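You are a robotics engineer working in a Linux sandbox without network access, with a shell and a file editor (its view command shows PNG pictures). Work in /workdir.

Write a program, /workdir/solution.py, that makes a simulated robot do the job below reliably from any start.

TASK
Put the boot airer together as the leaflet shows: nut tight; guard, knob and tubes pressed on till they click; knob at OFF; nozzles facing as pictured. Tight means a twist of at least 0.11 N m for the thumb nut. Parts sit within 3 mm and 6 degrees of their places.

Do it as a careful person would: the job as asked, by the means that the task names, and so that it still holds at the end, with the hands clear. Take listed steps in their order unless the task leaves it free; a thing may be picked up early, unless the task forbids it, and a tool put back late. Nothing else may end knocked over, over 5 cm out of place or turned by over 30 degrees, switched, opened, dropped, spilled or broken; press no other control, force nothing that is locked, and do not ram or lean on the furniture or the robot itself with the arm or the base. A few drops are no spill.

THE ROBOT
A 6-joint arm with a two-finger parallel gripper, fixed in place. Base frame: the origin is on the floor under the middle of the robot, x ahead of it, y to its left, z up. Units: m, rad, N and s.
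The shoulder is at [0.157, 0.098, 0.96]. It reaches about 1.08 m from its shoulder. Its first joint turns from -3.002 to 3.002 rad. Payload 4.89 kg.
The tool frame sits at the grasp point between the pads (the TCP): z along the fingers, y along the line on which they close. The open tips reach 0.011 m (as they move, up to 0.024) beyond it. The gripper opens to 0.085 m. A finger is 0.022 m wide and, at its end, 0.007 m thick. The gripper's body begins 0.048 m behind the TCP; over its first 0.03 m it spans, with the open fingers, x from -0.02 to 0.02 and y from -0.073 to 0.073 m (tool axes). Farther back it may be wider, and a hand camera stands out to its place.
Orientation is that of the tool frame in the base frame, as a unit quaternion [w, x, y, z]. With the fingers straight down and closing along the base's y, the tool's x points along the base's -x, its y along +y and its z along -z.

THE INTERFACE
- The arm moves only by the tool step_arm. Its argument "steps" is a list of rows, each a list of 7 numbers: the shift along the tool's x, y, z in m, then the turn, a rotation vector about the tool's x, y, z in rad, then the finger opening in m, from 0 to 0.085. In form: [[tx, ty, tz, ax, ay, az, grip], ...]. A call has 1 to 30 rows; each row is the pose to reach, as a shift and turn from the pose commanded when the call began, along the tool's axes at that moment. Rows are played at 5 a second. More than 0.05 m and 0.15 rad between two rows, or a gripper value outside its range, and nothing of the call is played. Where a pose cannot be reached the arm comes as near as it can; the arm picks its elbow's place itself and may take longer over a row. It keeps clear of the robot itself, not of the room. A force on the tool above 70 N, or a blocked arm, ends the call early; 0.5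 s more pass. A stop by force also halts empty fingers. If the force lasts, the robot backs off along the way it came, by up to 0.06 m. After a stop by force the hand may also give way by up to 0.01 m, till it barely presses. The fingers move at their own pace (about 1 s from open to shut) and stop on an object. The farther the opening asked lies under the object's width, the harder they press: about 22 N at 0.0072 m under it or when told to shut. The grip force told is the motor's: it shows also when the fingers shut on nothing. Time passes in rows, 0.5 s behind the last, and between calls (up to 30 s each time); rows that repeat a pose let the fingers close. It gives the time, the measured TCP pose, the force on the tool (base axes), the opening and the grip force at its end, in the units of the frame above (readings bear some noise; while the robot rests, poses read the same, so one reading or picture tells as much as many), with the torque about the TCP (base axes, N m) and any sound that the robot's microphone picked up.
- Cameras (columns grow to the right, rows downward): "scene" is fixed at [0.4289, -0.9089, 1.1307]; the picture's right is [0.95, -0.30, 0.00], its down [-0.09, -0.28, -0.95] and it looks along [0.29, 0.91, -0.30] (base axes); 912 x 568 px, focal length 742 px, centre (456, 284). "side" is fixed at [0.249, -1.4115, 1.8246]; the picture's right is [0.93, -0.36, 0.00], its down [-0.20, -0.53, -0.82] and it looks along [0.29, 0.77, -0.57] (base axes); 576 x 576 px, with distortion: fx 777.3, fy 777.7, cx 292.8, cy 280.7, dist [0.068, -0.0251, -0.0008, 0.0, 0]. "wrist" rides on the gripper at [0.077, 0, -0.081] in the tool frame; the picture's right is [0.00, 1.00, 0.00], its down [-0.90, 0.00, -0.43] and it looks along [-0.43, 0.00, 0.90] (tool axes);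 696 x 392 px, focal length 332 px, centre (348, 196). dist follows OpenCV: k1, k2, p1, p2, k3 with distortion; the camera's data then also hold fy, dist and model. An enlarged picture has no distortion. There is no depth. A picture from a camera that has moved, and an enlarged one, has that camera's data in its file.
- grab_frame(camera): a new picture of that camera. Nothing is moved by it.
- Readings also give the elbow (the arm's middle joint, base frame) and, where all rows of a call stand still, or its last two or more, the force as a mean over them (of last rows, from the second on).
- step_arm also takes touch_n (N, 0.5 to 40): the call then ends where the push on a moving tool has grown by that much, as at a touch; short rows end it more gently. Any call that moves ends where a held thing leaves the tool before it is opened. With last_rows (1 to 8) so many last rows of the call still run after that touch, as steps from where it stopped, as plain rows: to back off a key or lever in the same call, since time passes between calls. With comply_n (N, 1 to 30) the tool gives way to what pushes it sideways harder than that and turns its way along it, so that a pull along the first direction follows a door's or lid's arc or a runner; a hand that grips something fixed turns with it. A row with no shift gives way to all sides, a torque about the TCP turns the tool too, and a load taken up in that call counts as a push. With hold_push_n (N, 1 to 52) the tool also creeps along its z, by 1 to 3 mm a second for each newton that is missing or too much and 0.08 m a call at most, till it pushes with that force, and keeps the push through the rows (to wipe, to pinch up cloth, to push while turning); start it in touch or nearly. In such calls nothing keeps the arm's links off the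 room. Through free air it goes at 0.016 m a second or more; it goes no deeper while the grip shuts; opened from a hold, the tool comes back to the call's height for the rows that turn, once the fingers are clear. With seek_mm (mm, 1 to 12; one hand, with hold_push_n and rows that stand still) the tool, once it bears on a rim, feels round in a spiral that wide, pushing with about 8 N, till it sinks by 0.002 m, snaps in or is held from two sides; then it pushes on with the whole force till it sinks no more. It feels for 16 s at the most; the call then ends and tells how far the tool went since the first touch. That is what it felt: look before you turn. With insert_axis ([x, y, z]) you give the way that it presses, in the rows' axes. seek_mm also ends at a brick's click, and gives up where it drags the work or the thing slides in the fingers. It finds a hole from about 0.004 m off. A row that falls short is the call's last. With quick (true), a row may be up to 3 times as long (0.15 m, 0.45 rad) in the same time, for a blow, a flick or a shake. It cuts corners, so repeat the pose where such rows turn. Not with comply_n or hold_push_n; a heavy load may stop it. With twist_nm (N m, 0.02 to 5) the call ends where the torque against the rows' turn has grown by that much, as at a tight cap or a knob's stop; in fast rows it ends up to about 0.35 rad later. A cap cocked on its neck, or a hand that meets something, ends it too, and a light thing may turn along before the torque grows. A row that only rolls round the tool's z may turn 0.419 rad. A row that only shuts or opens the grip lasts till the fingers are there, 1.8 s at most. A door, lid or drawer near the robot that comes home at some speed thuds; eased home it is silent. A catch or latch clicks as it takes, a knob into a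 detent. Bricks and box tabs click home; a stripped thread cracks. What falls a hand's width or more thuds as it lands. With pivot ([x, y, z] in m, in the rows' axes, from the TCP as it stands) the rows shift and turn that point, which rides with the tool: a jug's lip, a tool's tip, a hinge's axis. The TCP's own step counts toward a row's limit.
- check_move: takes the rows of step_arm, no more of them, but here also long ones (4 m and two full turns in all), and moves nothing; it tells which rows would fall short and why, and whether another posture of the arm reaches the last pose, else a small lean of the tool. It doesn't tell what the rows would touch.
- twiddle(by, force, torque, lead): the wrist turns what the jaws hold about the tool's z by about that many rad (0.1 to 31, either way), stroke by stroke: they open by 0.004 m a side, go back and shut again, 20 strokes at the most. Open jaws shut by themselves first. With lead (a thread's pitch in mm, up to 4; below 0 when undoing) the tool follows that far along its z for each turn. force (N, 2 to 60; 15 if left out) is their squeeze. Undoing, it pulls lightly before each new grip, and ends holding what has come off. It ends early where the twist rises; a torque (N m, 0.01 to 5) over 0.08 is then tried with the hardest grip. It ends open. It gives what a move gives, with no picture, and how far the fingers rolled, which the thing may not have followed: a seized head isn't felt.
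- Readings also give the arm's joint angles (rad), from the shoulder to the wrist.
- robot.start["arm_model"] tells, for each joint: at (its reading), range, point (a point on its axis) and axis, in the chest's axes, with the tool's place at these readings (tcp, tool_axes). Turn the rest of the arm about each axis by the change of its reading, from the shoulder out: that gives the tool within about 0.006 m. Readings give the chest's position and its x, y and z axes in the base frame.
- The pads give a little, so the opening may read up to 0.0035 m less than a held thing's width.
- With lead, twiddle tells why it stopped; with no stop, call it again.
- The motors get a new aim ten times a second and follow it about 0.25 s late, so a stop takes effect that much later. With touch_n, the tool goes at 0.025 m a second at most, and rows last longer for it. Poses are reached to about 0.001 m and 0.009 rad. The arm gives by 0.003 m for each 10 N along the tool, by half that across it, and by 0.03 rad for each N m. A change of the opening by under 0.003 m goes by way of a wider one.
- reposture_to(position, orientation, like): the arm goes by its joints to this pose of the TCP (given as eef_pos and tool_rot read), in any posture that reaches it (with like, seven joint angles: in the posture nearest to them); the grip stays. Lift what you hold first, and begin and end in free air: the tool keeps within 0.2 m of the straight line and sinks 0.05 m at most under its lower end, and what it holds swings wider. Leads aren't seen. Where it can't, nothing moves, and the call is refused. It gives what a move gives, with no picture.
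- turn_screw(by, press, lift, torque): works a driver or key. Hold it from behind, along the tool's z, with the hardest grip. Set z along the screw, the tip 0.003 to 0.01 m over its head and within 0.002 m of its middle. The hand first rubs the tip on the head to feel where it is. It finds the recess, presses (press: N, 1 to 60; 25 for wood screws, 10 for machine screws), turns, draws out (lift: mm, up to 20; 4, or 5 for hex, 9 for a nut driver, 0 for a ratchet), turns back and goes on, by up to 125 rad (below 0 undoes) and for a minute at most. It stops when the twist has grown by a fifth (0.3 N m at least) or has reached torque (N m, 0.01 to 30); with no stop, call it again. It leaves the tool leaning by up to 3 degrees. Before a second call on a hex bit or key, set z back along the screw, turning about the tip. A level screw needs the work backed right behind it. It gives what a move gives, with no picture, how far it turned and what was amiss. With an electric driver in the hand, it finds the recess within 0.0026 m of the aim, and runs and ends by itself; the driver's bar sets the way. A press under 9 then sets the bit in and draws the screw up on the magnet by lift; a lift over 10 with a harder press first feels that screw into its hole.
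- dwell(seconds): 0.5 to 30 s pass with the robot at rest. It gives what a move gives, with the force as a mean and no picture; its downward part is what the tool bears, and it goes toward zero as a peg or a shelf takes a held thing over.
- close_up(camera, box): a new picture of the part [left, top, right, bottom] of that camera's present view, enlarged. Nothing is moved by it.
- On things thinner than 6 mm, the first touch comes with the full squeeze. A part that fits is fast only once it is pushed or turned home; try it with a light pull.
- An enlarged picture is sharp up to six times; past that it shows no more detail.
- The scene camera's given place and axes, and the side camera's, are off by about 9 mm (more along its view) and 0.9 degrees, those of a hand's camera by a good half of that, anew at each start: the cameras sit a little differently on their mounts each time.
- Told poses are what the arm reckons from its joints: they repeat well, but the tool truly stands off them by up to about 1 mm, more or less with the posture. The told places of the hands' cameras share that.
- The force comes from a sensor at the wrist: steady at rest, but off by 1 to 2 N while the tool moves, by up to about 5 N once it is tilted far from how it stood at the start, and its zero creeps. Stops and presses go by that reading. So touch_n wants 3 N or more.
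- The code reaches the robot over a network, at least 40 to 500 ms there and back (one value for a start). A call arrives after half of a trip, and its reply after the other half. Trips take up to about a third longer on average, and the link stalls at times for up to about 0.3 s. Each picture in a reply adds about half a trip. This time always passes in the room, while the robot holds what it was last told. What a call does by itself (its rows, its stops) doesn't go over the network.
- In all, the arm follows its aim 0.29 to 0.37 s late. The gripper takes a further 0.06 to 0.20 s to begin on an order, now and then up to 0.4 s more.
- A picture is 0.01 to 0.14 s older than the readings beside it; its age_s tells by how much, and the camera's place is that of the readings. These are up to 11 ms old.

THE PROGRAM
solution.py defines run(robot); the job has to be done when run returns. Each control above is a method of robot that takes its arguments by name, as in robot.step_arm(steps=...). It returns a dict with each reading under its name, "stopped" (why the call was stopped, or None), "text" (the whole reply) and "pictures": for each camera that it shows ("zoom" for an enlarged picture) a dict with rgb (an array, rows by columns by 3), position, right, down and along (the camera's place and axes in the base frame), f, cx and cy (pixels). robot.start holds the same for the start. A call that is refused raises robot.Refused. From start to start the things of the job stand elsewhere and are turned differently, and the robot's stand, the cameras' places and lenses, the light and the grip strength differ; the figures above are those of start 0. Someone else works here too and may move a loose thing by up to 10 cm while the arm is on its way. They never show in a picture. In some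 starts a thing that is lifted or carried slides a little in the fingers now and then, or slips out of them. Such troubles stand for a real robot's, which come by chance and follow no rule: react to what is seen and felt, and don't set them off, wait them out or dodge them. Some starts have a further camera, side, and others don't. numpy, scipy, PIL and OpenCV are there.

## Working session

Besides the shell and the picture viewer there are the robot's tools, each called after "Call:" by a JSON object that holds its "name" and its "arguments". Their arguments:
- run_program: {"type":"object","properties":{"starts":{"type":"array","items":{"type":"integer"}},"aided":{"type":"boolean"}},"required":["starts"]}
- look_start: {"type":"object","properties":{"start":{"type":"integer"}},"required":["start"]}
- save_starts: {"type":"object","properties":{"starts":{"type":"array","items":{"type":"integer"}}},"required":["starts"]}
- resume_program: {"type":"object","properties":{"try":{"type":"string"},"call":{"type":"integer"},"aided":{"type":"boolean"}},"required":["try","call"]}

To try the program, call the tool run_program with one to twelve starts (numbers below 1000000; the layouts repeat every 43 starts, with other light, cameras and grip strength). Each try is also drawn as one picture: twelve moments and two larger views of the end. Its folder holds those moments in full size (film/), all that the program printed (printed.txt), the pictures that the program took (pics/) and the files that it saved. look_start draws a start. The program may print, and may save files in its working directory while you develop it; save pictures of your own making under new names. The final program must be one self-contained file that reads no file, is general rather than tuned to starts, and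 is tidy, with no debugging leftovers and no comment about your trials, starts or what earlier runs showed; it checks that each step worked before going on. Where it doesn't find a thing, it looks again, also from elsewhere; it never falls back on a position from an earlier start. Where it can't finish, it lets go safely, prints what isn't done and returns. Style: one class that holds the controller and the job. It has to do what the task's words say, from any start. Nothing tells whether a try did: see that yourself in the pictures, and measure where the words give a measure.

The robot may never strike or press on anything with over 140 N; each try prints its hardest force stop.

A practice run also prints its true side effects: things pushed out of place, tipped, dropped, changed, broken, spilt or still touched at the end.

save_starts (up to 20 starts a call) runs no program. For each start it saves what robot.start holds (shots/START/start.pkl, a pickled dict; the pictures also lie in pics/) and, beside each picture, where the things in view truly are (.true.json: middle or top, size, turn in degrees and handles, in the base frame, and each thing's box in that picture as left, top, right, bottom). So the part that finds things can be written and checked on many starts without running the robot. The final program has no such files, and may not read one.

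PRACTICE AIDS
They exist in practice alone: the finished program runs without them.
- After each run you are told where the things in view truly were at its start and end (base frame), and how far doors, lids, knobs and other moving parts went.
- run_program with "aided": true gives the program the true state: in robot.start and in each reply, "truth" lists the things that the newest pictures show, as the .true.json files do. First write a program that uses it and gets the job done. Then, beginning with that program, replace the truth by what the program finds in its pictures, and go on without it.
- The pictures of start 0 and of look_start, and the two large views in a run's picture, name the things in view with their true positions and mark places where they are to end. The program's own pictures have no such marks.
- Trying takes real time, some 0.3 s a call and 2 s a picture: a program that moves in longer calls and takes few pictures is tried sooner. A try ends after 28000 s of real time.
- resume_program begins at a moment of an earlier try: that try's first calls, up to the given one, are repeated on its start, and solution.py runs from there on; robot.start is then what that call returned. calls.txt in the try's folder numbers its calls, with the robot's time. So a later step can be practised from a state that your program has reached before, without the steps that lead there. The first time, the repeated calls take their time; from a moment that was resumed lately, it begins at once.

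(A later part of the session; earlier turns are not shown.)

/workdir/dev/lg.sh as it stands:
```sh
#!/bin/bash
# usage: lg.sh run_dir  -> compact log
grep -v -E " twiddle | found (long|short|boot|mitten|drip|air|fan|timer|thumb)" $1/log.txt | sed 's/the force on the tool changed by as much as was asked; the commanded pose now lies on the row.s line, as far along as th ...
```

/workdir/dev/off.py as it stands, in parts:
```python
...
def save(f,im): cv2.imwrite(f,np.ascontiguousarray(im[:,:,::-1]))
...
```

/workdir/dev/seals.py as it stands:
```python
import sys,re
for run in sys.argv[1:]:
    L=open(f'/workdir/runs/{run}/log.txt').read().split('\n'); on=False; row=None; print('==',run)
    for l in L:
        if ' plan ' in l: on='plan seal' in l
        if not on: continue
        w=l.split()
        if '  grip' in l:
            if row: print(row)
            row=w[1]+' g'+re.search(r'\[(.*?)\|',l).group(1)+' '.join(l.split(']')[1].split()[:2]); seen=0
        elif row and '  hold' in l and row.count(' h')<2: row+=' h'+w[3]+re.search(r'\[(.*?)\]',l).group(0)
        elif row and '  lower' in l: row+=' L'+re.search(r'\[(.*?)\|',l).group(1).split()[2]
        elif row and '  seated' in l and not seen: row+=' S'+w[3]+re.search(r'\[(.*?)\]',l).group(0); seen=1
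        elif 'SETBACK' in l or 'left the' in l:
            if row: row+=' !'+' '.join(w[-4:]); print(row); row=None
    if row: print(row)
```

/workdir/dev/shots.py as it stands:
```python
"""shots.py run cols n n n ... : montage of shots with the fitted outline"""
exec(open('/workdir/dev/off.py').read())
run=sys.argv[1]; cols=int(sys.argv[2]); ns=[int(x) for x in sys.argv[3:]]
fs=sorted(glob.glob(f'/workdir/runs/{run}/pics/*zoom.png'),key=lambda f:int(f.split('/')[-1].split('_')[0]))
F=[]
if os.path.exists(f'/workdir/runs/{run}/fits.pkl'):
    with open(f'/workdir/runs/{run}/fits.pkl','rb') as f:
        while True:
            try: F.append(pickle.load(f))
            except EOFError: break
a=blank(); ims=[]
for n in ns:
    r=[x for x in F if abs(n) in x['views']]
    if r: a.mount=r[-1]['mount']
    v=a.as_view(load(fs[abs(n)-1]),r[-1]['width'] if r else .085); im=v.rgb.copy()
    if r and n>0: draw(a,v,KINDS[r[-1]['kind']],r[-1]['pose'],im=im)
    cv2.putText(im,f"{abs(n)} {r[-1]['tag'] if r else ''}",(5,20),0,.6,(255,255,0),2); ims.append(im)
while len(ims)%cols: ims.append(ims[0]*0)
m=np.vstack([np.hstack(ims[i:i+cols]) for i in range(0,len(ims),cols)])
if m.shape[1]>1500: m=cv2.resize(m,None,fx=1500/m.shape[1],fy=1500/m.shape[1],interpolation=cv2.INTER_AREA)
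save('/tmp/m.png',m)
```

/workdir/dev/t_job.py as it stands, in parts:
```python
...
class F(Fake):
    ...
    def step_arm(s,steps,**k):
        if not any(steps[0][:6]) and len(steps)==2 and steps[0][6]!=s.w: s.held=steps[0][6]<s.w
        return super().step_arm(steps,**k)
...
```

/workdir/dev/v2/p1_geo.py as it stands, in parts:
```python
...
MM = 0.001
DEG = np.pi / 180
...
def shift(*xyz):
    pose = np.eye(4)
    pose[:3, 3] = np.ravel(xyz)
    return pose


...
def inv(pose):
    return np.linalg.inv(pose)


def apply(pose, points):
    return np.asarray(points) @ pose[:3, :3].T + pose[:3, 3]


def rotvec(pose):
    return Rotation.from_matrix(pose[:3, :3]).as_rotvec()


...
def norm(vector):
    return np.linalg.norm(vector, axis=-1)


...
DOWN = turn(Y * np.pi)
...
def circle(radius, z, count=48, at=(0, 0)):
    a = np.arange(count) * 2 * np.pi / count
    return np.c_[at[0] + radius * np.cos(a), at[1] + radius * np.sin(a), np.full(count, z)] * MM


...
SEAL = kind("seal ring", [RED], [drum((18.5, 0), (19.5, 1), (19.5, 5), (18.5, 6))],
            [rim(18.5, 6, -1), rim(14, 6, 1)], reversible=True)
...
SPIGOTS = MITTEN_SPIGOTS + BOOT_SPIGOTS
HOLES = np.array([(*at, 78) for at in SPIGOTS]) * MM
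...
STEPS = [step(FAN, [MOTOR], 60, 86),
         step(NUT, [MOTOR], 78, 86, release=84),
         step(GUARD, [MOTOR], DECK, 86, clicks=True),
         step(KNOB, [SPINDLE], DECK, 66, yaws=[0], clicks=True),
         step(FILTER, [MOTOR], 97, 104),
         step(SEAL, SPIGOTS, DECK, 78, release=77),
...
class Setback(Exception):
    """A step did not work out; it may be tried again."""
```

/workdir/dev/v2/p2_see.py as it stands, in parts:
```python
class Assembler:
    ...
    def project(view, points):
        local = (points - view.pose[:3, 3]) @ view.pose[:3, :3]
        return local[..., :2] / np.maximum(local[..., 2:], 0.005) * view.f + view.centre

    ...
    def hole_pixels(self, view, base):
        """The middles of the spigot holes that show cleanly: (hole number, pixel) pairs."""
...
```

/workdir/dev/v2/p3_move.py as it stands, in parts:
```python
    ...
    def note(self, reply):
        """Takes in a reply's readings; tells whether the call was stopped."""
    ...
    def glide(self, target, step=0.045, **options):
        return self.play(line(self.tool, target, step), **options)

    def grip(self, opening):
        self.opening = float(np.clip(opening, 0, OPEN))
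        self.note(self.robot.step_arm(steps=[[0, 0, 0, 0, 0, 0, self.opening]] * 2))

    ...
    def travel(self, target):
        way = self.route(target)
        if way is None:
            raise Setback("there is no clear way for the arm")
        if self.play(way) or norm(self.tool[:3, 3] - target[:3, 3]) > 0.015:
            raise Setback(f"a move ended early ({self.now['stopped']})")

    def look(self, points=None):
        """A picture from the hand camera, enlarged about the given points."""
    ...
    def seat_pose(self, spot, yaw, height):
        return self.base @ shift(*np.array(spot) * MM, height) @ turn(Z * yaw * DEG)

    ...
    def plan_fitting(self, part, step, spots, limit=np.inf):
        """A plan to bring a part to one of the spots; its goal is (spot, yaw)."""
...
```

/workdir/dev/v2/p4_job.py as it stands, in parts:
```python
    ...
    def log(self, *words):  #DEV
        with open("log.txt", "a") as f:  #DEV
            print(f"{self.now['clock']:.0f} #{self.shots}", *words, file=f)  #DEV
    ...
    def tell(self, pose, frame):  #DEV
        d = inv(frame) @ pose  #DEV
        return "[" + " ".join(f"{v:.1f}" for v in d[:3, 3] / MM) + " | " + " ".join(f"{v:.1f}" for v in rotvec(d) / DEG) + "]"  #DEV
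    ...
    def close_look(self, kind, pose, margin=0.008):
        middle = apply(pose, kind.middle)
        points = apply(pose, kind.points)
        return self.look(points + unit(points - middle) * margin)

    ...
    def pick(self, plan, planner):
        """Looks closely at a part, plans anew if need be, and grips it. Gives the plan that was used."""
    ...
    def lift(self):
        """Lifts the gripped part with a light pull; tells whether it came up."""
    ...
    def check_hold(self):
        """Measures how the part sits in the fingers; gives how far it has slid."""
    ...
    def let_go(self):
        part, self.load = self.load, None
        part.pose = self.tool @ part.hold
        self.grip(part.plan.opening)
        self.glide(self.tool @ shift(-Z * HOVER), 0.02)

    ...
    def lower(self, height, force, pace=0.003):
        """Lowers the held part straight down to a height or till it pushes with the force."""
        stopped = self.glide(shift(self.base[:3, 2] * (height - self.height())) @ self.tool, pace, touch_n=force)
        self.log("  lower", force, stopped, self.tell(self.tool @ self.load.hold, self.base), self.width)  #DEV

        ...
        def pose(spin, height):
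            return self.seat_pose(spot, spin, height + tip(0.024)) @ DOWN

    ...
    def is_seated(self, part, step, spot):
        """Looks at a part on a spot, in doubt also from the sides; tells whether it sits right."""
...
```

```bash
cd /workdir; export OMP_NUM_THREADS=1; python3 dev/seals.py 014_start{1,2,5,8,14,3} | cut -c1-200; dev/lg.sh runs/014_start1 | tail -32; dev/lg.sh runs/014_start2 | grep -B6 SETBACK
```

```text
== 014_start1
#18 g0.5 -0.0 0.3 0.032 1.1 h0.79[-0.5 0.1 -0.0 | 0.1 -0.3 -0.0] L78.3 S0.9[-0.4 -0.7 -0.8 | -0.1 -0.0 0.0]
#24 g0.2 0.4 0.4 0.0317 1.9 h0.78[-0.3 0.0 3.0 | -0.1 4.6 -0.1] L79.8 S0.51[-1.3 1.1 15.9 | -4.6 -11.1 -0.7]
#32 g0.3 -0.2 0.2 0.0317 1.6 h0.16[0.5 0.2 -0.1 | -0.1 1.8 0.0] L77.7 S0.09[-0.1 -0.6 24.8 | 1.8 7.9 -0.4] !not on its seat
#40 g-0.3 -0.5 -0.7 0.0324 1.7 h0.15[0.2 0.9 -1.9 | 0.8 9.3 -0.0] L80.3 S0.11[0.2 0.0 -6.7 | 0.7 0.4 -0.0] !not on its seat
== 014_start2
#18 g-0.5 0.1 0.2 0.0317 1.3 h0.85[0.7 -0.1 -0.1 | 0.3 -0.0 0.0] L78.8 S0.92[0.1 0.2 -0.4 | -0.1 0.1 0.0]
#24 g-0.7 0.4 0.4 0.0314 1.6 h0.81[0.4 -0.1 0.3 | -0.2 -0.5 0.0] L79.7 S0.93[0.1 0.1 -0.7 | 0.0 0.1 0.0]
#30 g-0.1 -0.2 -0.6 0.0317 1.4 h0.78[-0.1 0.1 1.4 | -0.4 -0.1 0.0] L77.9 S0.89[0.6 0.0 -0.7 | -0.0 0.1 -0.0]
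#36 g0.2 0.4 -0.5 0.0323 1.0 h0.19[8.2 -0.3 0.5 | 0.2 -2.9 0.0] L81.1 S0.08[-0.0 0.1 -2.7 | 1.2 0.6 0.0] !not on its seat
== 014_start5
#18 g-0.1 -0.3 -0.4 0.0323 1.8 h0.77[0.0 0.3 1.4 | 0.0 4.6 -0.0] L78.4 S0.91[0.5 0.5 18.1 | -19.8 19.0 1.4]
#26 g0.1 0.4 0.0 0.0315 1.4 h0.8[-0.0 0.3 -0.4 | 0.1 0.6 0.0] L79.1 S0.94[-0.0 0.7 15.5 | 18.3 1.4 2.1]
#34 g-0.4 0.3 -0.4 0.0319 1.7 h0.76[0.7 0.2 -0.3 | 0.2 0.8 -0.0] L78.2 S0.88[0.2 0.5 -1.0 | -0.1 0.1 -0.0]
#40 g-0.1 -0.5 -0.4 0.0315 1.2 h0.77[0.6 0.2 0.2 | 0.0 0.7 -0.0] L80.4 S0.89[-0.5 0.4 14.7 | 6.4 15.1 2.5]
== 014_start8
#18 g0.4 0.0 -0.1 0.0304 2.2 h0.75[-0.8 0.4 0.2 | 0.8 0.5 -0.0] L78.2 S0.88[-0.0 -0.0 -1.5 | -0.2 -0.4 0.0]
#24 g0.3 -0.0 -0.0 0.03 2.4 h0.75[0.3 0.0 1.2 | -0.2 -0.4 0.0] L79.9 S0.31[0.2 0.9 6.3 | -0.9 -5.4 -0.5] !not on its seat
#32 g-0.1 -0.6 -0.3 0.0308 2.3 h0.74[1.0 0.5 -0.1 | 0.3 -0.3 0.0] L78.4 S0.83[0.2 0.0 -1.5 | -0.2 -0.3 0.0]
#38 g-0.1 -0.6 0.0 0.0312 1.5 h0.75[0.1 -0.0 1.3 | 0.1 -0.2 0.0] L80.9 S0.85[0.2 -0.2 -1.4 | -0.1 -0.2 0.0]
== 014_start14
#18 g-0.4 -0.5 -0.2 0.032 1.1 h0.85[0.3 -0.6 1.0 | -0.6 -0.6 0.0] L78.4 S0.91[-0.2 0.3 -0.5 | -0.1 0.0 0.0]
#24 g-0.0 0.2 -0.6 0.0316 1.5 h0.84[0.2 -0.3 1.6 | 0.1 0.0 0.0] L79.1 S0.93[0.4 0.2 -0.8 | 0.0 -0.0 0.0]
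#30 g0.3 0.8 -0.4 0.0312 2.2 h0.82[-0.5 0.2 -0.1 | -0.2 0.5 -0.0] L78.6 S0.88[0.3 -0.4 -0.7 | -0.0 -0.0 0.0]
#36 g0.1 -0.2 -0.2 0.032 1.7 h0.78[0.0 -0.6 -0.4 | -0.5 0.4 0.0] L79.9 S0.88[0.1 -0.2 -0.9 | -0.0 -0.1 0.0]
== 014_start3
#18 g-0.0 -0.1 -0.1 0.0319 1.3 h0.8[0.1 0.3 0.4 | 0.3 0.4 0.0] L78.0 S0.93[0.2 -0.5 -0.9 | -0.2 0.1 0.0]
#24 g-0.4 0.2 -0.4 0.0316 1.2 h0.8[0.7 -0.3 0.7 | -0.1 -0.2 -0.0] L79.5 S0.96[-0.1 -0.8 14.2 | -14.6 1.2 -1.4]
#32 g0.6 -0.2 -0.6 0.0319 1.1 h0.78[-0.4 0.4 0.9 | 0.1 0.3 -0.0] L77.9 S0.88[-0.3 0.2 -0.9 | -0.1 -0.1 -0.0]
#38 g-0.5 0.0 -0.3 0.0316 1.8 h0.77[0.9 0.4 0.8 | 0.5 0.1 -0.0] L80.7 S0.88[-0.3 -0.2 -0.7 | -0.1 -0.1 -0.0]
92 #22 plan seal ring 1.6 (0, 105.0, 10, 53) ((-20, -128), 255)
97 #23   inspect 0.87 [-0.6 -0.0 0.3 | -0.2 0.5 -0.0] [-212.6 310.1 8.3 | -0.2 0.5 -1.0]
97 #23 plan seal ring 1.6 (0, 105.0, 10, 53) ((-20, -128), 255)
98 #24   inspect 0.86 [0.3 -0.2 -0.9 | 0.1 -0.6 0.0] [-212.2 309.9 7.1 | 0.1 -0.6 -1.0]
104 #24   grip [0.2 0.4 0.4 | -0.2 -0.2 0.3] 0.0317 1.9 [0.0, 0.2, 0.3]
111 #25   hold 0.78 [-0.3 0.0 3.0 | -0.1 4.6 -0.1] 0.0313
113 #25   lower 0 0 [-19.4 -128.0 79.8 | 0.1 -0.2 -105.4] 0.031
118 #28   seated 0.51 [-1.3 1.1 15.9 | -4.6 -11.1 -0.7]
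120 #29   seated 0.47 [-0.9 0.3 18.6 | -4.8 -13.7 -0.2]
123 #30   seated 0.81 [-2.0 1.2 19.5 | -14.7 -20.0 1.0]
123 #30 plan seal ring 0.4 (0, 345.0, 0, 53) ((50, 62), 15)
128 #31   inspect 0.97 [-0.3 0.3 0.2 | -0.2 0.1 -0.0] [-212.3 235.2 8.2 | -0.2 0.1 -1.0]
128 #31 plan seal ring 0.4 (0, 345.0, 0, 53) ((50, 62), 15)
130 #32   inspect 0.97 [0.1 -0.2 -0.4 | -0.5 -0.5 -0.0] [-212.2 235.0 7.6 | -0.5 -0.5 -1.0]
135 #32   grip [0.3 -0.2 0.2 | 0.1 0.1 -0.4] 0.0317 1.6 [-0.8, 0.3, 0.9]
141 #33   hold 0.16 [0.5 0.2 -0.1 | -0.1 1.8 0.0] 0.031
144 #33   lower 0 0 [49.9 62.3 77.7 | 0.1 -0.1 14.9] 0.031
148 #36   seated 0.09 [-0.1 -0.6 24.8 | 1.8 7.9 -0.4]
150 #37   seated 0.11 [-0.1 -0.3 -6.2 | -0.0 -0.2 -0.0]
154 #38   seated 0.1 [-0.3 -0.0 -4.0 | -1.7 1.3 0.0]
154 #38 SETBACK the seal ring is not on its seat
154 #38 plan seal ring 0.4 (0, 75.0, 0, 53) ((50, -62), 285)
159 #39   inspect 0.97 [-0.3 0.0 0.3 | -0.0 0.1 -0.0] [-212.3 -235.5 8.3 | -0.0 0.1 -1.0]
159 #39 plan seal ring 0.4 (0, 75.0, 0, 53) ((50, -62), 285)
161 #40   inspect 0.91 [0.0 -0.1 -0.0 | 0.1 -0.3 -0.0] [-212.3 -235.5 8.0 | 0.1 -0.3 -1.0]
166 #40   grip [-0.3 -0.5 -0.7 | -0.0 0.0 -0.3] 0.0324 1.7 [-0.7, 0.0, 0.1]
173 #41   hold 0.15 [0.2 0.9 -1.9 | 0.8 9.3 -0.0] 0.031
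176 #41   lower 0 0 [49.4 -61.6 80.3 | 0.2 -0.2 -74.7] 0.031
180 #44   seated 0.11 [0.2 0.0 -6.7 | 0.7 0.4 -0.0]
182 #45   seated 0.14 [0.1 0.5 -7.1 | 2.3 2.2 -0.3]
185 #46   seated 0.13 [-0.2 0.1 -5.0 | 2.2 0.7 -0.1]
185 #46 SETBACK the seal ring is not on its seat
183 #36   grip [0.2 0.4 -0.5 | 0.2 0.3 -0.2] 0.0323 1.0 [-0.1, -0.8, 0.4]
190 #37   hold 0.19 [8.2 -0.3 0.5 | 0.2 -2.9 0.0] 0.0317
193 #37   lower 0 0 [49.9 -61.7 81.1 | 0.3 0.2 -44.6] 0.0317
200 #40   seated 0.08 [-0.0 0.1 -2.7 | 1.2 0.6 0.0]
202 #41   seated 0.14 [0.7 -0.0 -5.0 | 2.6 1.6 0.1]
206 #42   seated 0.09 [-0.0 -0.2 -1.9 | 1.4 -1.3 0.1]
206 #42 SETBACK the seal ring is not on its seat
```

```bash
cd /workdir; export OMP_NUM_THREADS=1; python3 dev/shots.py 014_start5 3 -20 -21 -22 -28 -29 -30; cp /tmp/m.png /tmp/a.png; python3 dev/shots.py 014_start8 3 -26 -27 -28; python3 -c "
from PIL import Image
import numpy as np
Image.fromarray(np.vstack([np.array(Image.open(f)) for f in ('/tmp/a.png','/tmp/m.png')])).save('/tmp/m.png')"
```

```text
(no output)
```

View /tmp/m.png

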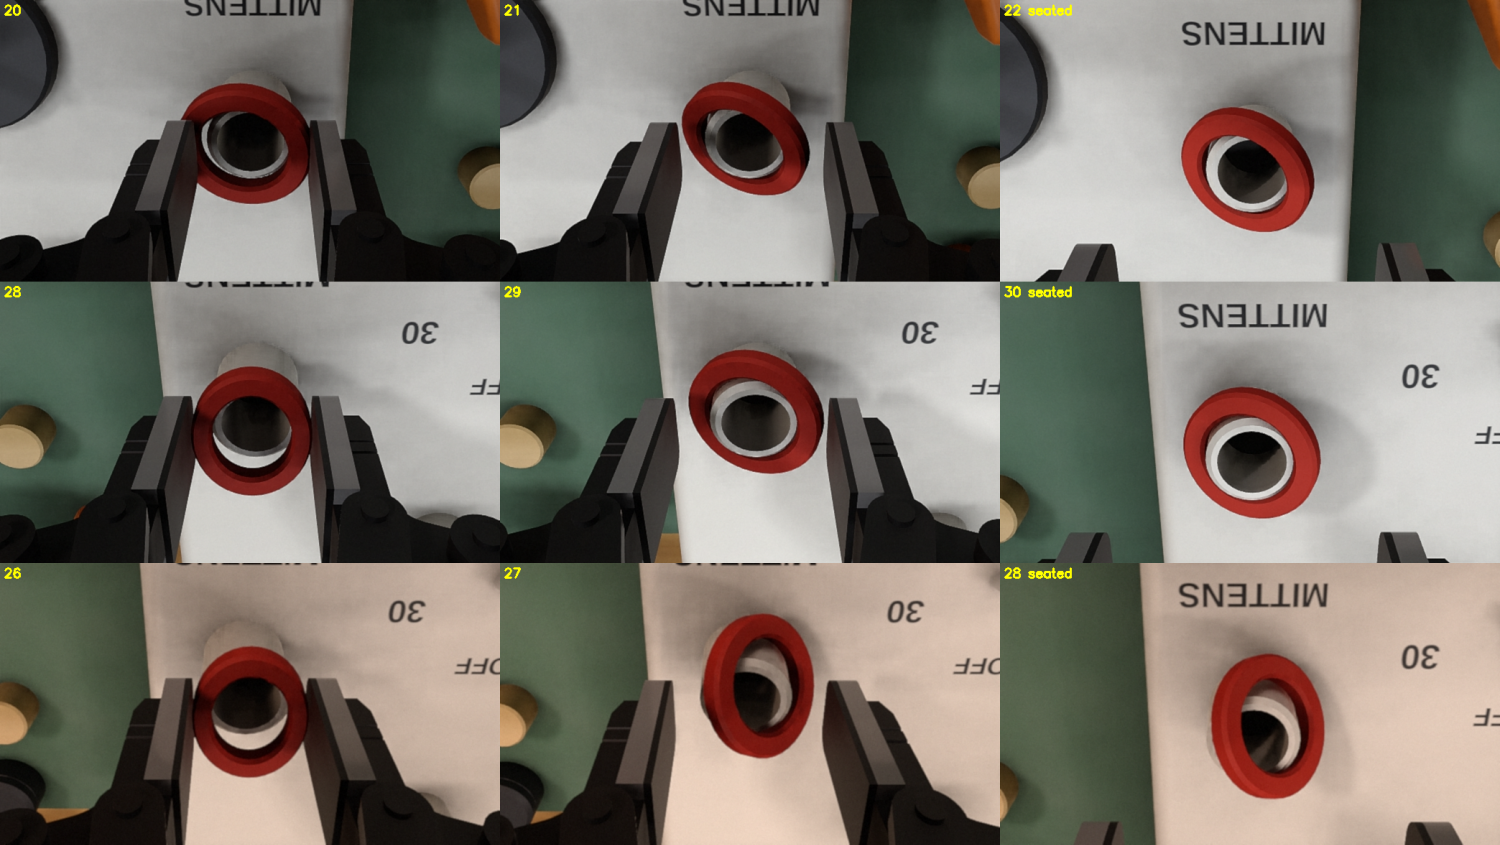

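```bash
cd /workdir; export OMP_NUM_THREADS=1
cat > dev/hook.py <<'E'
def hook(self):
    step=[s for s in STEPS if s.kind is SEAL][0]
    # accuracy test
    self.opening=0.085
    self.travel(self.seat_pose(SPIGOTS[0],0,0.12)@DOWN)
    cmd=np.zeros(3); hole=apply(self.base,HOLES[0]); T0=self.tool.copy()
    for n in range(10):
        new=self.chance.uniform(-3,3,3)*MM*[1,1,0.0]
        rows=[[*(new-cmd),0,0,0,0.085]]*2; cmd=new
        self.note(self.robot.step_arm(steps=[[float(a) for a in r] for r in rows]))
        v=self.look(hole+circle(25,0)); hp=dict(self.hole_pixels(v,self.base))
        d=np.array(self.now['eef_pos'])-apply(T0,cmd); c=v.tool[:3,3]-apply(T0,cmd)
        px=(hp[0]-self.project(v,hole))/v.f*norm(hole-v.pose[:3,3])/MM if 0 in hp else [9,9]
        self.log('acc',(d/MM).round(2),(c/MM).round(2),(rotvec(inv(T0)@v.tool)/DEG).round(2),np.round(px,2))
    for n,(part,spot) in enumerate(zip([p for p in self.parts if p.kind is SEAL],SPIGOTS)):
      try:
        depth,squeeze=[(2.5,4),(2.5,8),(1.8,4),(3.5,3)][n]
        def take(plan):
            grasp = part.pose @ plan.grasp
            self.glide(grasp @ shift(-Z * 0.012))
            self.glide(grasp @ shift(Z*0.005), 0.002, touch_n=4)
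            self.log("  touched", self.tell(self.tool, grasp))
            self.glide(self.tool@shift(-Z*(6-depth)*MM))
            self.grip(0.012-squeeze*MM)
            self.log("  grip", self.tell(self.tool, grasp), self.width, self.now["grip_force"], self.now["contact_force"])
            self.load, part.hold, part.plan, self.sounds = part, inv(plan.grasp@shift(-Z*(4-depth)*MM)), plan, ""
        self.take=take; self.holding=lambda: bool(self.load) and self.width>self.opening+0.8*MM
        planner=lambda: self.plan_fitting(part,step,[spot])
        plan=self.pick(planner(),planner); spot,yaw=plan.goal
        self.lift()
        over=lambda h: self.seat_pose(spot,yaw,h*MM)@inv(part.hold)
        self.travel(over(92))
        self.check_hold()
        self.glide(over(82)); self.glide(over(82))
        self.lower(0.070,5)
        self.close_look(SEAL,self.tool@part.hold,0.016)
        self.grip(0.0195)
        self.close_look(SEAL,self.tool@part.hold,0.016)
        self.let_go()
        if self.is_seated(part,step,spot): part.seat=spot
      except Setback as e:
        self.log("SETBACK",e); self.load=None
    raise Setback("hook end")
E
```

```text
(no output)
```

Call:
{"name": "run_program", "arguments": {"starts": [1,2,5,14,7]}}

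```text
start 1: the program ran to its end; ended at 201 s after 138 calls; force stops 0; side effects: none; picture: runs/015_start1/film.png
truly, at the start (base frame, m): heater base middle [0.624, 0.045, 0.793], turned -89.0 degrees; fan wheel middle [0.42, 0.214, 0.759], turned 102.0 degrees; air filter middle [0.43, -0.067, 0.758], turned -84.0 degrees; seal ring middle [0.407, 0.351, 0.761], turned -89.0 degrees; boot nozzle middle [0.572, 0.489, 0.779], turned 73.0 degrees; drip collar middle [0.62, 0.321, 0.758], turned 125.0 degrees; seal ring middle [0.417, -0.269, 0.761], turned -89.0 degrees; boot nozzle middle [0.396, -0.14, 0.779], turned 86.0 degrees; drip collar middle [0.497, -0.17, 0.758], turned 121.0 degrees; seal ring middle [0.408, 0.276, 0.761], turned -89.0 degrees; mitten nozzle middle [0.589, 0.238, 0.789], turned -174.0 degrees; seal ring middle [0.416, -0.194, 0.761], turned -89.0 degrees; mitten nozzle middle [0.552, -0.343, 0.789], turned -44.0 degrees; thumb nut middle [0.609, 0.418, 0.755], turned -68.0 degrees; fan guard middle [0.378, 0.028, 0.775], turned 67.0 degrees; timer knob middle [0.355, -0.066, 0.755], turned -144.0 degrees
truly, at the end (base frame, m): heater base middle [0.624, 0.045, 0.793], turned -89.0 degrees; fan wheel middle [0.42, 0.214, 0.759], turned 102.0 degrees; air filter middle [0.43, -0.067, 0.758], turned -84.0 degrees; seal ring middle [0.606, -0.084, 0.807], turned -118.0 degrees; boot nozzle middle [0.572, 0.489, 0.779], turned 73.0 degrees; drip collar middle [0.62, 0.321, 0.758], turned 125.0 degrees; seal ring middle [0.602, 0.174, 0.825], turned -83.0 degrees; boot nozzle middle [0.396, -0.14, 0.779], turned 86.0 degrees; drip collar middle [0.497, -0.17, 0.758], turned 121.0 degrees; seal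 ring middle [0.673, 0.108, 0.807], turned -165.0 degrees; mitten nozzle middle [0.589, 0.238, 0.789], turned -174.0 degrees; seal ring middle [0.675, -0.016, 0.807], turned -28.0 degrees; mitten nozzle middle [0.552, -0.343, 0.789], turned -44.0 degrees; thumb nut middle [0.609, 0.418, 0.755], turned -68.0 degrees; fan guard middle [0.378, 0.028, 0.775], turned 67.0 degrees; timer knob middle [0.355, -0.066, 0.755], turned -144.0 degrees
Stopped: hook end.
Not fitted: 1 fan wheel, 1 thumb nut, 1 fan guard, 1 timer knob, 1 air filter, 1 seal ring, 2 short tube, 2 long tube, 2 drip collar, 2 mitten nozzle, 2 boot nozzle.

start 2: the program ran to its end; ended at 215 s after 116 calls; force stops 0; side effects: none; picture: runs/015_start2/film.png
truly, at the start (base frame, m): heater base middle [0.625, -0.015, 0.793], turned -90.0 degrees; fan wheel middle [0.591, 0.202, 0.759], turned 43.0 degrees; air filter middle [0.367, 0.034, 0.758], turned 23.0 degrees; seal ring middle [0.413, 0.295, 0.761], turned -90.0 degrees; boot nozzle middle [0.391, 0.419, 0.779], turned -175.0 degrees; drip collar middle [0.509, 0.465, 0.748], turned 164.0 degrees; seal ring middle [0.413, -0.325, 0.761], turned -90.0 degrees; boot nozzle middle [0.452, -0.085, 0.779], turned -86.0 degrees; drip collar middle [0.506, -0.436, 0.758], turned -45.0 degrees; seal ring middle [0.413, 0.22, 0.761], turned -90.0 degrees; mitten nozzle middle [0.799, 0.279, 0.755], turned 67.0 degrees; seal ring middle [0.413, -0.25, 0.761], turned -90.0 degrees; mitten nozzle middle [0.414, -0.176, 0.789], turned 109.0 degrees; thumb nut middle [0.583, 0.275, 0.755], turned 33.0 degrees; fan guard middle [0.457, 0.122, 0.775], turned -172.0 degrees; timer knob middle [0.375, -0.03, 0.759], turned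 93.0 degrees
truly, at the end (base frame, m): heater base middle [0.625, -0.015, 0.793], turned -90.0 degrees; fan wheel middle [0.591, 0.202, 0.759], turned 43.0 degrees; air filter middle [0.367, 0.034, 0.758], turned 23.0 degrees; seal ring middle [0.413, 0.298, 0.761], turned -90.0 degrees; boot nozzle middle [0.391, 0.419, 0.779], turned -175.0 degrees; drip collar middle [0.509, 0.465, 0.748], turned 164.0 degrees; seal ring middle [0.413, -0.323, 0.761], turned -90.0 degrees; boot nozzle middle [0.452, -0.085, 0.779], turned -86.0 degrees; drip collar middle [0.506, -0.436, 0.758], turned -45.0 degrees; seal ring middle [0.605, -0.143, 0.807], turned -91.0 degrees; mitten nozzle middle [0.799, 0.279, 0.755], turned 67.0 degrees; seal ring middle [0.675, -0.077, 0.825], turned -137.0 degrees; mitten nozzle middle [0.414, -0.176, 0.789], turned 109.0 degrees; thumb nut middle [0.583, 0.275, 0.755], turned 33.0 degrees; fan guard middle [0.457, 0.122, 0.775], turned -172.0 degrees; timer knob middle [0.375, -0.03, 0.759], turned 93.0 degrees
Stopped: hook end.
Not fitted: 1 fan wheel, 1 thumb nut, 1 fan guard, 1 timer knob, 1 air filter, 3 seal ring, 2 short tube, 2 long tube, 2 drip collar, 2 mitten nozzle, 2 boot nozzle.

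start 5: the program ran to its end; ended at 217 s after 131 calls; force stops 0; side effects: none; picture: runs/015_start5/film.png
truly, at the start (base frame, m): heater base middle [0.625, -0.015, 0.793], turned -90.0 degrees; fan wheel middle [0.628, 0.309, 0.759], turned 84.0 degrees; air filter middle [0.417, -0.08, 0.758], turned 163.0 degrees; seal ring middle [0.413, 0.295, 0.761], turned -90.0 degrees; boot nozzle middle [0.55, 0.191, 0.779], turned 111.0 degrees; drip collar middle [0.378, 0.406, 0.758], turned -12.0 degrees; seal ring middle [0.413, -0.325, 0.761], turned -90.0 degrees; boot nozzle middle [0.72, -0.239, 0.779], turned -8.0 degrees; drip collar middle [0.546, -0.438, 0.758], turned -13.0 degrees; seal ring middle [0.413, 0.22, 0.761], turned -90.0 degrees; mitten nozzle middle [0.719, 0.215, 0.789], turned -91.0 degrees; seal ring middle [0.413, -0.25, 0.761], turned -90.0 degrees; mitten nozzle middle [0.496, -0.254, 0.789], turned -113.0 degrees; thumb nut middle [0.49, 0.246, 0.755], turned 163.0 degrees; fan guard middle [0.48, 0.044, 0.775], turned -172.0 degrees; timer knob middle [0.375, -0.192, 0.759], turned 9.0 degrees
truly, at the end (base frame, m): heater base middle [0.625, -0.015, 0.793], turned -90.0 degrees; fan wheel middle [0.628, 0.309, 0.759], turned 84.0 degrees; air filter middle [0.417, -0.08, 0.758], turned 163.0 degrees; seal ring middle [0.413, 0.296, 0.761], turned -88.0 degrees; boot nozzle middle [0.55, 0.191, 0.779], turned 111.0 degrees; drip collar middle [0.378, 0.406, 0.758], turned -12.0 degrees; seal ring middle [0.605, 0.113, 0.825], turned -104.0 degrees; boot nozzle middle [0.72, -0.239, 0.779], turned -8.0 degrees; drip collar middle [0.546, -0.438, 0.758], turned -13.0 degrees; seal ring middle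 [0.675, -0.078, 0.825], turned -139.0 degrees; mitten nozzle middle [0.719, 0.215, 0.789], turned -91.0 degrees; seal ring middle [0.605, -0.142, 0.807], turned -89.0 degrees; mitten nozzle middle [0.496, -0.254, 0.789], turned -113.0 degrees; thumb nut middle [0.49, 0.246, 0.755], turned 163.0 degrees; fan guard middle [0.48, 0.044, 0.775], turned -172.0 degrees; timer knob middle [0.375, -0.192, 0.759], turned 9.0 degrees
Stopped: hook end.
Not fitted: 1 fan wheel, 1 thumb nut, 1 fan guard, 1 timer knob, 1 air filter, 3 seal ring, 2 short tube, 2 long tube, 2 drip collar, 2 mitten nozzle, 2 boot nozzle.

start 14: the program ran to its end; ended at 182 s after 101 calls; force stops 0; side effects: none; picture: runs/015_start14/film.png
truly, at the start (base frame, m): heater base middle [0.675, 0.085, 0.793], turned -90.0 degrees; fan wheel middle [0.528, 0.22, 0.759], turned -90.0 degrees; air filter middle [0.525, 0.03, 0.758], turned 100.0 degrees; seal ring middle [0.463, 0.395, 0.761], turned -90.0 degrees; boot nozzle middle [0.722, 0.416, 0.779], turned 4.0 degrees; drip collar middle [0.578, 0.519, 0.758], turned 81.0 degrees; seal ring middle [0.463, -0.225, 0.761], turned -90.0 degrees; boot nozzle middle [0.7, -0.148, 0.779], turned 81.0 degrees; drip collar middle [0.528, -0.372, 0.756], turned -104.0 degrees; seal ring middle [0.463, 0.32, 0.761], turned -90.0 degrees; mitten nozzle middle [0.495, 0.472, 0.789], turned 168.0 degrees; seal ring middle [0.463, -0.15, 0.761], turned -90.0 degrees; mitten nozzle middle [0.462, 0.042, 0.789], turned -87.0 degrees; thumb nut middle [0.532, -0.07, 0.755], turned 66.0 degrees; fan guard middle [0.458, 0.117, 0.775], turned 171.0 degrees; timer knob middle [0.548, -0.253, 0.759], turned -34.0 degrees
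truly, at the end (base frame, m): heater base middle [0.675, 0.085, 0.793], turned -90.0 degrees; fan wheel middle [0.528, 0.22, 0.759], turned -90.0 degrees; air filter middle [0.525, 0.03, 0.758], turned 100.0 degrees; seal ring middle [0.459, 0.398, 0.761], turned -94.0 degrees; boot nozzle middle [0.722, 0.416, 0.779], turned 4.0 degrees; drip collar middle [0.578, 0.519, 0.758], turned 81.0 degrees; seal ring middle [0.463, -0.219, 0.761], turned -87.0 degrees; boot nozzle middle [0.7, -0.148, 0.779], turned 81.0 degrees; drip collar middle [0.528, -0.372, 0.756], turned -104.0 degrees; seal ring middle [0.725, 0.024, 0.807], turned -90.0 degrees; mitten nozzle middle [0.495, 0.472, 0.789], turned 168.0 degrees; seal ring middle [0.463, -0.145, 0.761], turned -91.0 degrees; mitten nozzle middle [0.462, 0.042, 0.789], turned -87.0 degrees; thumb nut middle [0.532, -0.07, 0.755], turned 66.0 degrees; fan guard middle [0.458, 0.117, 0.775], turned 171.0 degrees; timer knob middle [0.548, -0.253, 0.759], turned -34.0 degrees
Stopped: hook end.
Not fitted: 1 fan wheel, 1 thumb nut, 1 fan guard, 1 timer knob, 1 air filter, 3 seal ring, 2 short tube, 2 long tube, 2 drip collar, 2 mitten nozzle, 2 boot nozzle.

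start 7: the program ran to its end; ended at 202 s after 134 calls; force stops 0; side effects: none; picture: runs/015_start7/film.png
truly, at the start (base frame, m): heater base middle [0.727, 0.19, 0.793], turned -90.0 degrees; fan wheel middle [0.594, 0.434, 0.759], turned 0.0 degrees; air filter middle [0.524, 0.026, 0.758], turned -99.0 degrees; seal ring middle [0.514, 0.499, 0.761], turned -90.0 degrees; boot nozzle middle [0.686, 0.413, 0.779], turned 174.0 degrees; drip collar middle [0.693, 0.622, 0.758], turned -167.0 degrees; seal ring middle [0.516, -0.121, 0.761], turned -90.0 degrees; boot nozzle middle [0.832, -0.18, 0.779], turned -28.0 degrees; drip collar middle [0.51, -0.279, 0.754], turned -4.0 degrees; seal ring middle [0.514, 0.424, 0.761], turned -90.0 degrees; mitten nozzle middle [0.577, 0.657, 0.779], turned 110.0 degrees; seal ring middle [0.516, -0.046, 0.761], turned -90.0 degrees; mitten nozzle middle [0.696, -0.066, 0.789], turned 109.0 degrees; thumb nut middle [0.466, 0.46, 0.755], turned -66.0 degrees; fan guard middle [0.566, 0.153, 0.775], turned -118.0 degrees; timer knob middle [0.672, -0.187, 0.759], turned -36.0 degrees
truly, at the end (base frame, m): heater base middle [0.727, 0.19, 0.793], turned -90.0 degrees; fan wheel middle [0.594, 0.434, 0.759], turned 0.0 degrees; air filter middle [0.524, 0.026, 0.758], turned -99.0 degrees; seal ring middle [0.777, 0.253, 0.807], turned -92.0 degrees; boot nozzle middle [0.686, 0.413, 0.779], turned 174.0 degrees; drip collar middle [0.693, 0.622, 0.758], turned -167.0 degrees; seal ring middle [0.707, 0.318, 0.807], turned -90.0 degrees; boot nozzle middle [0.832, -0.18, 0.779], turned -28.0 degrees; drip collar middle [0.51, -0.279, 0.754], turned -4.0 degrees; seal ring middle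 [0.777, 0.129, 0.807], turned -90.0 degrees; mitten nozzle middle [0.577, 0.657, 0.779], turned 110.0 degrees; seal ring middle [0.707, 0.062, 0.807], turned -90.0 degrees; mitten nozzle middle [0.696, -0.066, 0.789], turned 109.0 degrees; thumb nut middle [0.466, 0.46, 0.755], turned -66.0 degrees; fan guard middle [0.566, 0.153, 0.775], turned -118.0 degrees; timer knob middle [0.672, -0.187, 0.759], turned -36.0 degrees
Stopped: hook end.
Not fitted: 1 fan wheel, 1 thumb nut, 1 fan guard, 1 timer knob, 1 air filter, 2 short tube, 2 long tube, 2 drip collar, 2 mitten nozzle, 2 boot nozzle.
```

```bash
cd /workdir; export OMP_NUM_THREADS=1; python3 dev/seals.py 015_start{1,2,5,14,7} | cut -c1-200; grep -h touched runs/015_start*/log.txt | awk '{printf "%s ", $6}'; echo; grep acc runs/015_start{1,2}/log.txt | cut -d' ' -f3-
```

```text
== 015_start1
#28 g-1.0 -0.2 -1.8 0.0115 10.9 h0.81[0.4 0.1 0.2 | 1.4 0.3 0.0] L74.8 S0.82[-0.0 0.1 17.8 | -28.4 0.9 -1.1]
#36 g-0.2 -0.2 -1.7 0.0115 22.5 h0.79[0.5 0.5 -0.0 | 1.8 -0.0 -0.0] L75.1 S0.88[0.1 -0.1 -0.9 | -0.0 -0.1 0.0]
#42 g-0.3 -0.1 -2.7 0.0104 6.1 h0.78[-0.0 2.7 0.8 | 4.7 0.9 0.1] L74.2 S0.86[-0.2 0.0 -0.8 | 0.1 -0.1 -0.0]
#48 g-0.1 0.2 -0.5 0.0119 8.6 h0.8[0.2 0.4 -0.2 | 1.3 0.1 -0.0] L76.2 S0.87[0.3 0.5 -0.9 | -0.2 0.1 -0.0]
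== 015_start2
#28 g-0.4 -0.1 -1.5 0.0109 9.7 !None [0.0, -0.7, -0.4]
#30 g-0.4 0.5 -0.8 0.0116 29.9 h0.82[-0.3 0.9 -0.9 | 3.3 1.1 0.0] L76.1 S0.93[-0.2 -0.3 -0.8 | -0.0 -0.0 0.0]
#36 g0.7 0.3 -1.7 0.0076 0.1 !slipped from the fingers
#38 g-0.0 -0.4 -0.2 0.0116 9.4 h0.8[0.5 0.1 0.2 | 0.6 -0.3 -0.0] L75.3 S0.91[-0.1 0.7 17.6 | 4.5 15.6 0.9]
== 015_start5
#28 g0.3 -0.1 -0.6 0.0111 17.7 h0.81[-0.1 0.3 -0.2 | 0.8 0.1 0.0] L75.2 S0.98[0.1 0.5 17.3 | 14.6 2.6 -0.4]
#36 g0.6 -0.7 -0.8 0.0115 24.6 h0.81[-0.3 1.1 -0.0 | 3.3 -0.3 0.0] L75.1 S0.91[0.2 1.1 -0.9 | 0.0 -0.0 -0.0]
#42 g-0.5 0.2 -3.5 0.0076 0.4 !slipped from the fingers
#44 g-0.5 0.2 -0.1 0.0115 9.5 h0.8[0.1 0.1 -0.1 | -0.4 0.1 -0.0] L75.7 S0.88[-0.0 -0.1 17.4 | 10.0 18.3 0.6]
== 015_start14
#28 g-0.1 0.3 -2.7 0.008 0.0 !slipped from the fingers
#30 g-0.3 0.3 -3.3 0.0048 4.9 !None [-0.1, 0.1, -0.5]
#32 g-0.0 0.7 -2.8 0.0104 10.6 !None [-0.1, -0.1, -0.5]
#34 g-0.8 0.2 -1.1 0.012 8.6 h0.79[0.0 -0.1 0.0 | 1.5 0.4 -0.0] L75.8 S0.87[-0.1 0.9 -0.7 | 0.1 0.1 -0.0]
== 015_start7
#28 g-0.2 -0.4 -0.6 0.0115 15.6 h0.84[-0.0 0.5 -0.8 | 2.1 0.3 0.0] L75.2 S0.96[0.1 -0.6 -0.4 | -0.1 0.2 0.0]
#34 g0.2 -0.1 -0.6 0.0115 22.7 h0.82[0.4 -0.7 -0.4 | -0.2 0.3 0.0] L74.5 S0.92[-0.6 0.0 -0.4 | 0.0 0.0 0.0]
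#40 g-0.2 -0.1 -1.3 0.0109 12.1 h0.82[1.5 0.4 -1.2 | 0.9 -2.8 0.0] L75.4 S0.93[0.4 -0.1 -0.3 | -0.0 0.1 -0.0]
#46 g-0.7 0.8 0.6 0.012 15.6 h0.8[-0.2 0.2 -0.8 | 1.4 1.6 -0.0] L76.5 S0.91[0.0 0.7 -0.4 | 0.0 0.1 -0.0]
1.4 1.4 1.3 1.7 2.1 2.0 1.5 1.8 2.7 2.2 2.2 2.4 2.2 2.4 1.9 1.9 2.7 2.7 2.8 2.6 
acc [ 1.09 -0.15 -0.14] [ 0.5  -0.28 -0.11] [0.03 0.03 0.08] [9 9]
acc [ 1.07 -0.55 -0.14] [-0.02 -0.47  0.09] [0.03 0.03 0.07] [9 9]
acc [ 1.54  0.04 -0.  ] [ 0.45 -0.28  0.03] [0.02 0.03 0.08] [9 9]
acc [ 1.11 -0.79  0.15] [ 0.41 -0.84 -0.04] [0.04 0.05 0.08] [9 9]
acc [ 1.72 -0.54  0.07] [ 0.93 -0.67  0.19] [0.02 0.04 0.08] [9 9]
acc [ 1.69 -0.34  0.06] [ 0.68 -0.48  0.06] [0.03 0.05 0.08] [9 9]
acc [ 1.21 -0.28  0.08] [ 0.22 -0.21  0.1 ] [0.02 0.03 0.08] [9 9]
acc [ 1.53 -0.86 -0.04] [ 0.72 -0.89 -0.03] [0.02 0.05 0.08] [9 9]
acc [ 1.45 -0.1   0.28] [0.87 0.06 0.21] [0.04 0.03 0.07] [9 9]
acc [ 1.66 -0.82  0.27] [ 0.98 -0.75  0.1 ] [0.04 0.03 0.07] [9 9]
acc [-0.45  0.29 -0.02] [-0.06 -0.69 -0.3 ] [0.02 0.02 0.05] [9 9]
acc [-0.88 -0.22 -0.14] [-0.48 -1.   -0.2 ] [0.   0.01 0.07] [9 9]
acc [-0.07  0.08 -0.12] [ 0.13 -0.73 -0.29] [-0.01  0.01  0.09] [9 9]
acc [-0.53  0.47 -0.11] [-0.22 -0.3  -0.16] [-0.   -0.    0.06] [9 9]
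acc [-0.6   0.12 -0.  ] [ 0.11 -0.55 -0.15] [-0.01 -0.    0.06] [9 9]
acc [-0.55  0.62  0.1 ] [-0.14 -0.25  0.04] [-0.    0.01  0.07] [9 9]
acc [-0.41  0.47 -0.02] [-0.09 -0.7  -0.17] [-0.01 -0.    0.06] [9 9]
acc [-0.71  0.57 -0.34] [-0.3  -0.39 -0.1 ] [-0.    0.01  0.06] [9 9]
acc [-0.27  0.24 -0.02] [ 0.23 -0.76 -0.08] [0.01 0.01 0.07] [9 9]
acc [-0.37  0.32 -0.12] [ 0.03 -0.39 -0.19] [0.01 0.01 0.08] [9 9]
```

```bash
cd /workdir; export OMP_NUM_THREADS=1; cat > dev/rows.sh <<'E'
#!/bin/bash
# rows.sh cols "run n n n" "run n n n" ... -> /tmp/m.png
c=$1; shift; i=0; rm -f /tmp/row_*.png
for a in "$@"; do set -- $a; r=$1; shift; python3 /workdir/dev/shots.py $r $c "$@"; cp /tmp/m.png /tmp/row_$i.png; i=$((i+1)); done
python3 -c "
from PIL import Image
import numpy as np,glob
Image.fromarray(np.vstack([np.array(Image.open(f)) for f in sorted(glob.glob('/tmp/row_*.png'))])).save('/tmp/m.png')"
E
chmod +x dev/rows.sh; dev/rows.sh 3 "015_start1 -30 -31 -32" "015_start2 -40 -41 -42" "015_start5 -30 -31 -32" "015_start1 -38 -39 -40"
```

```text
(no output)
```

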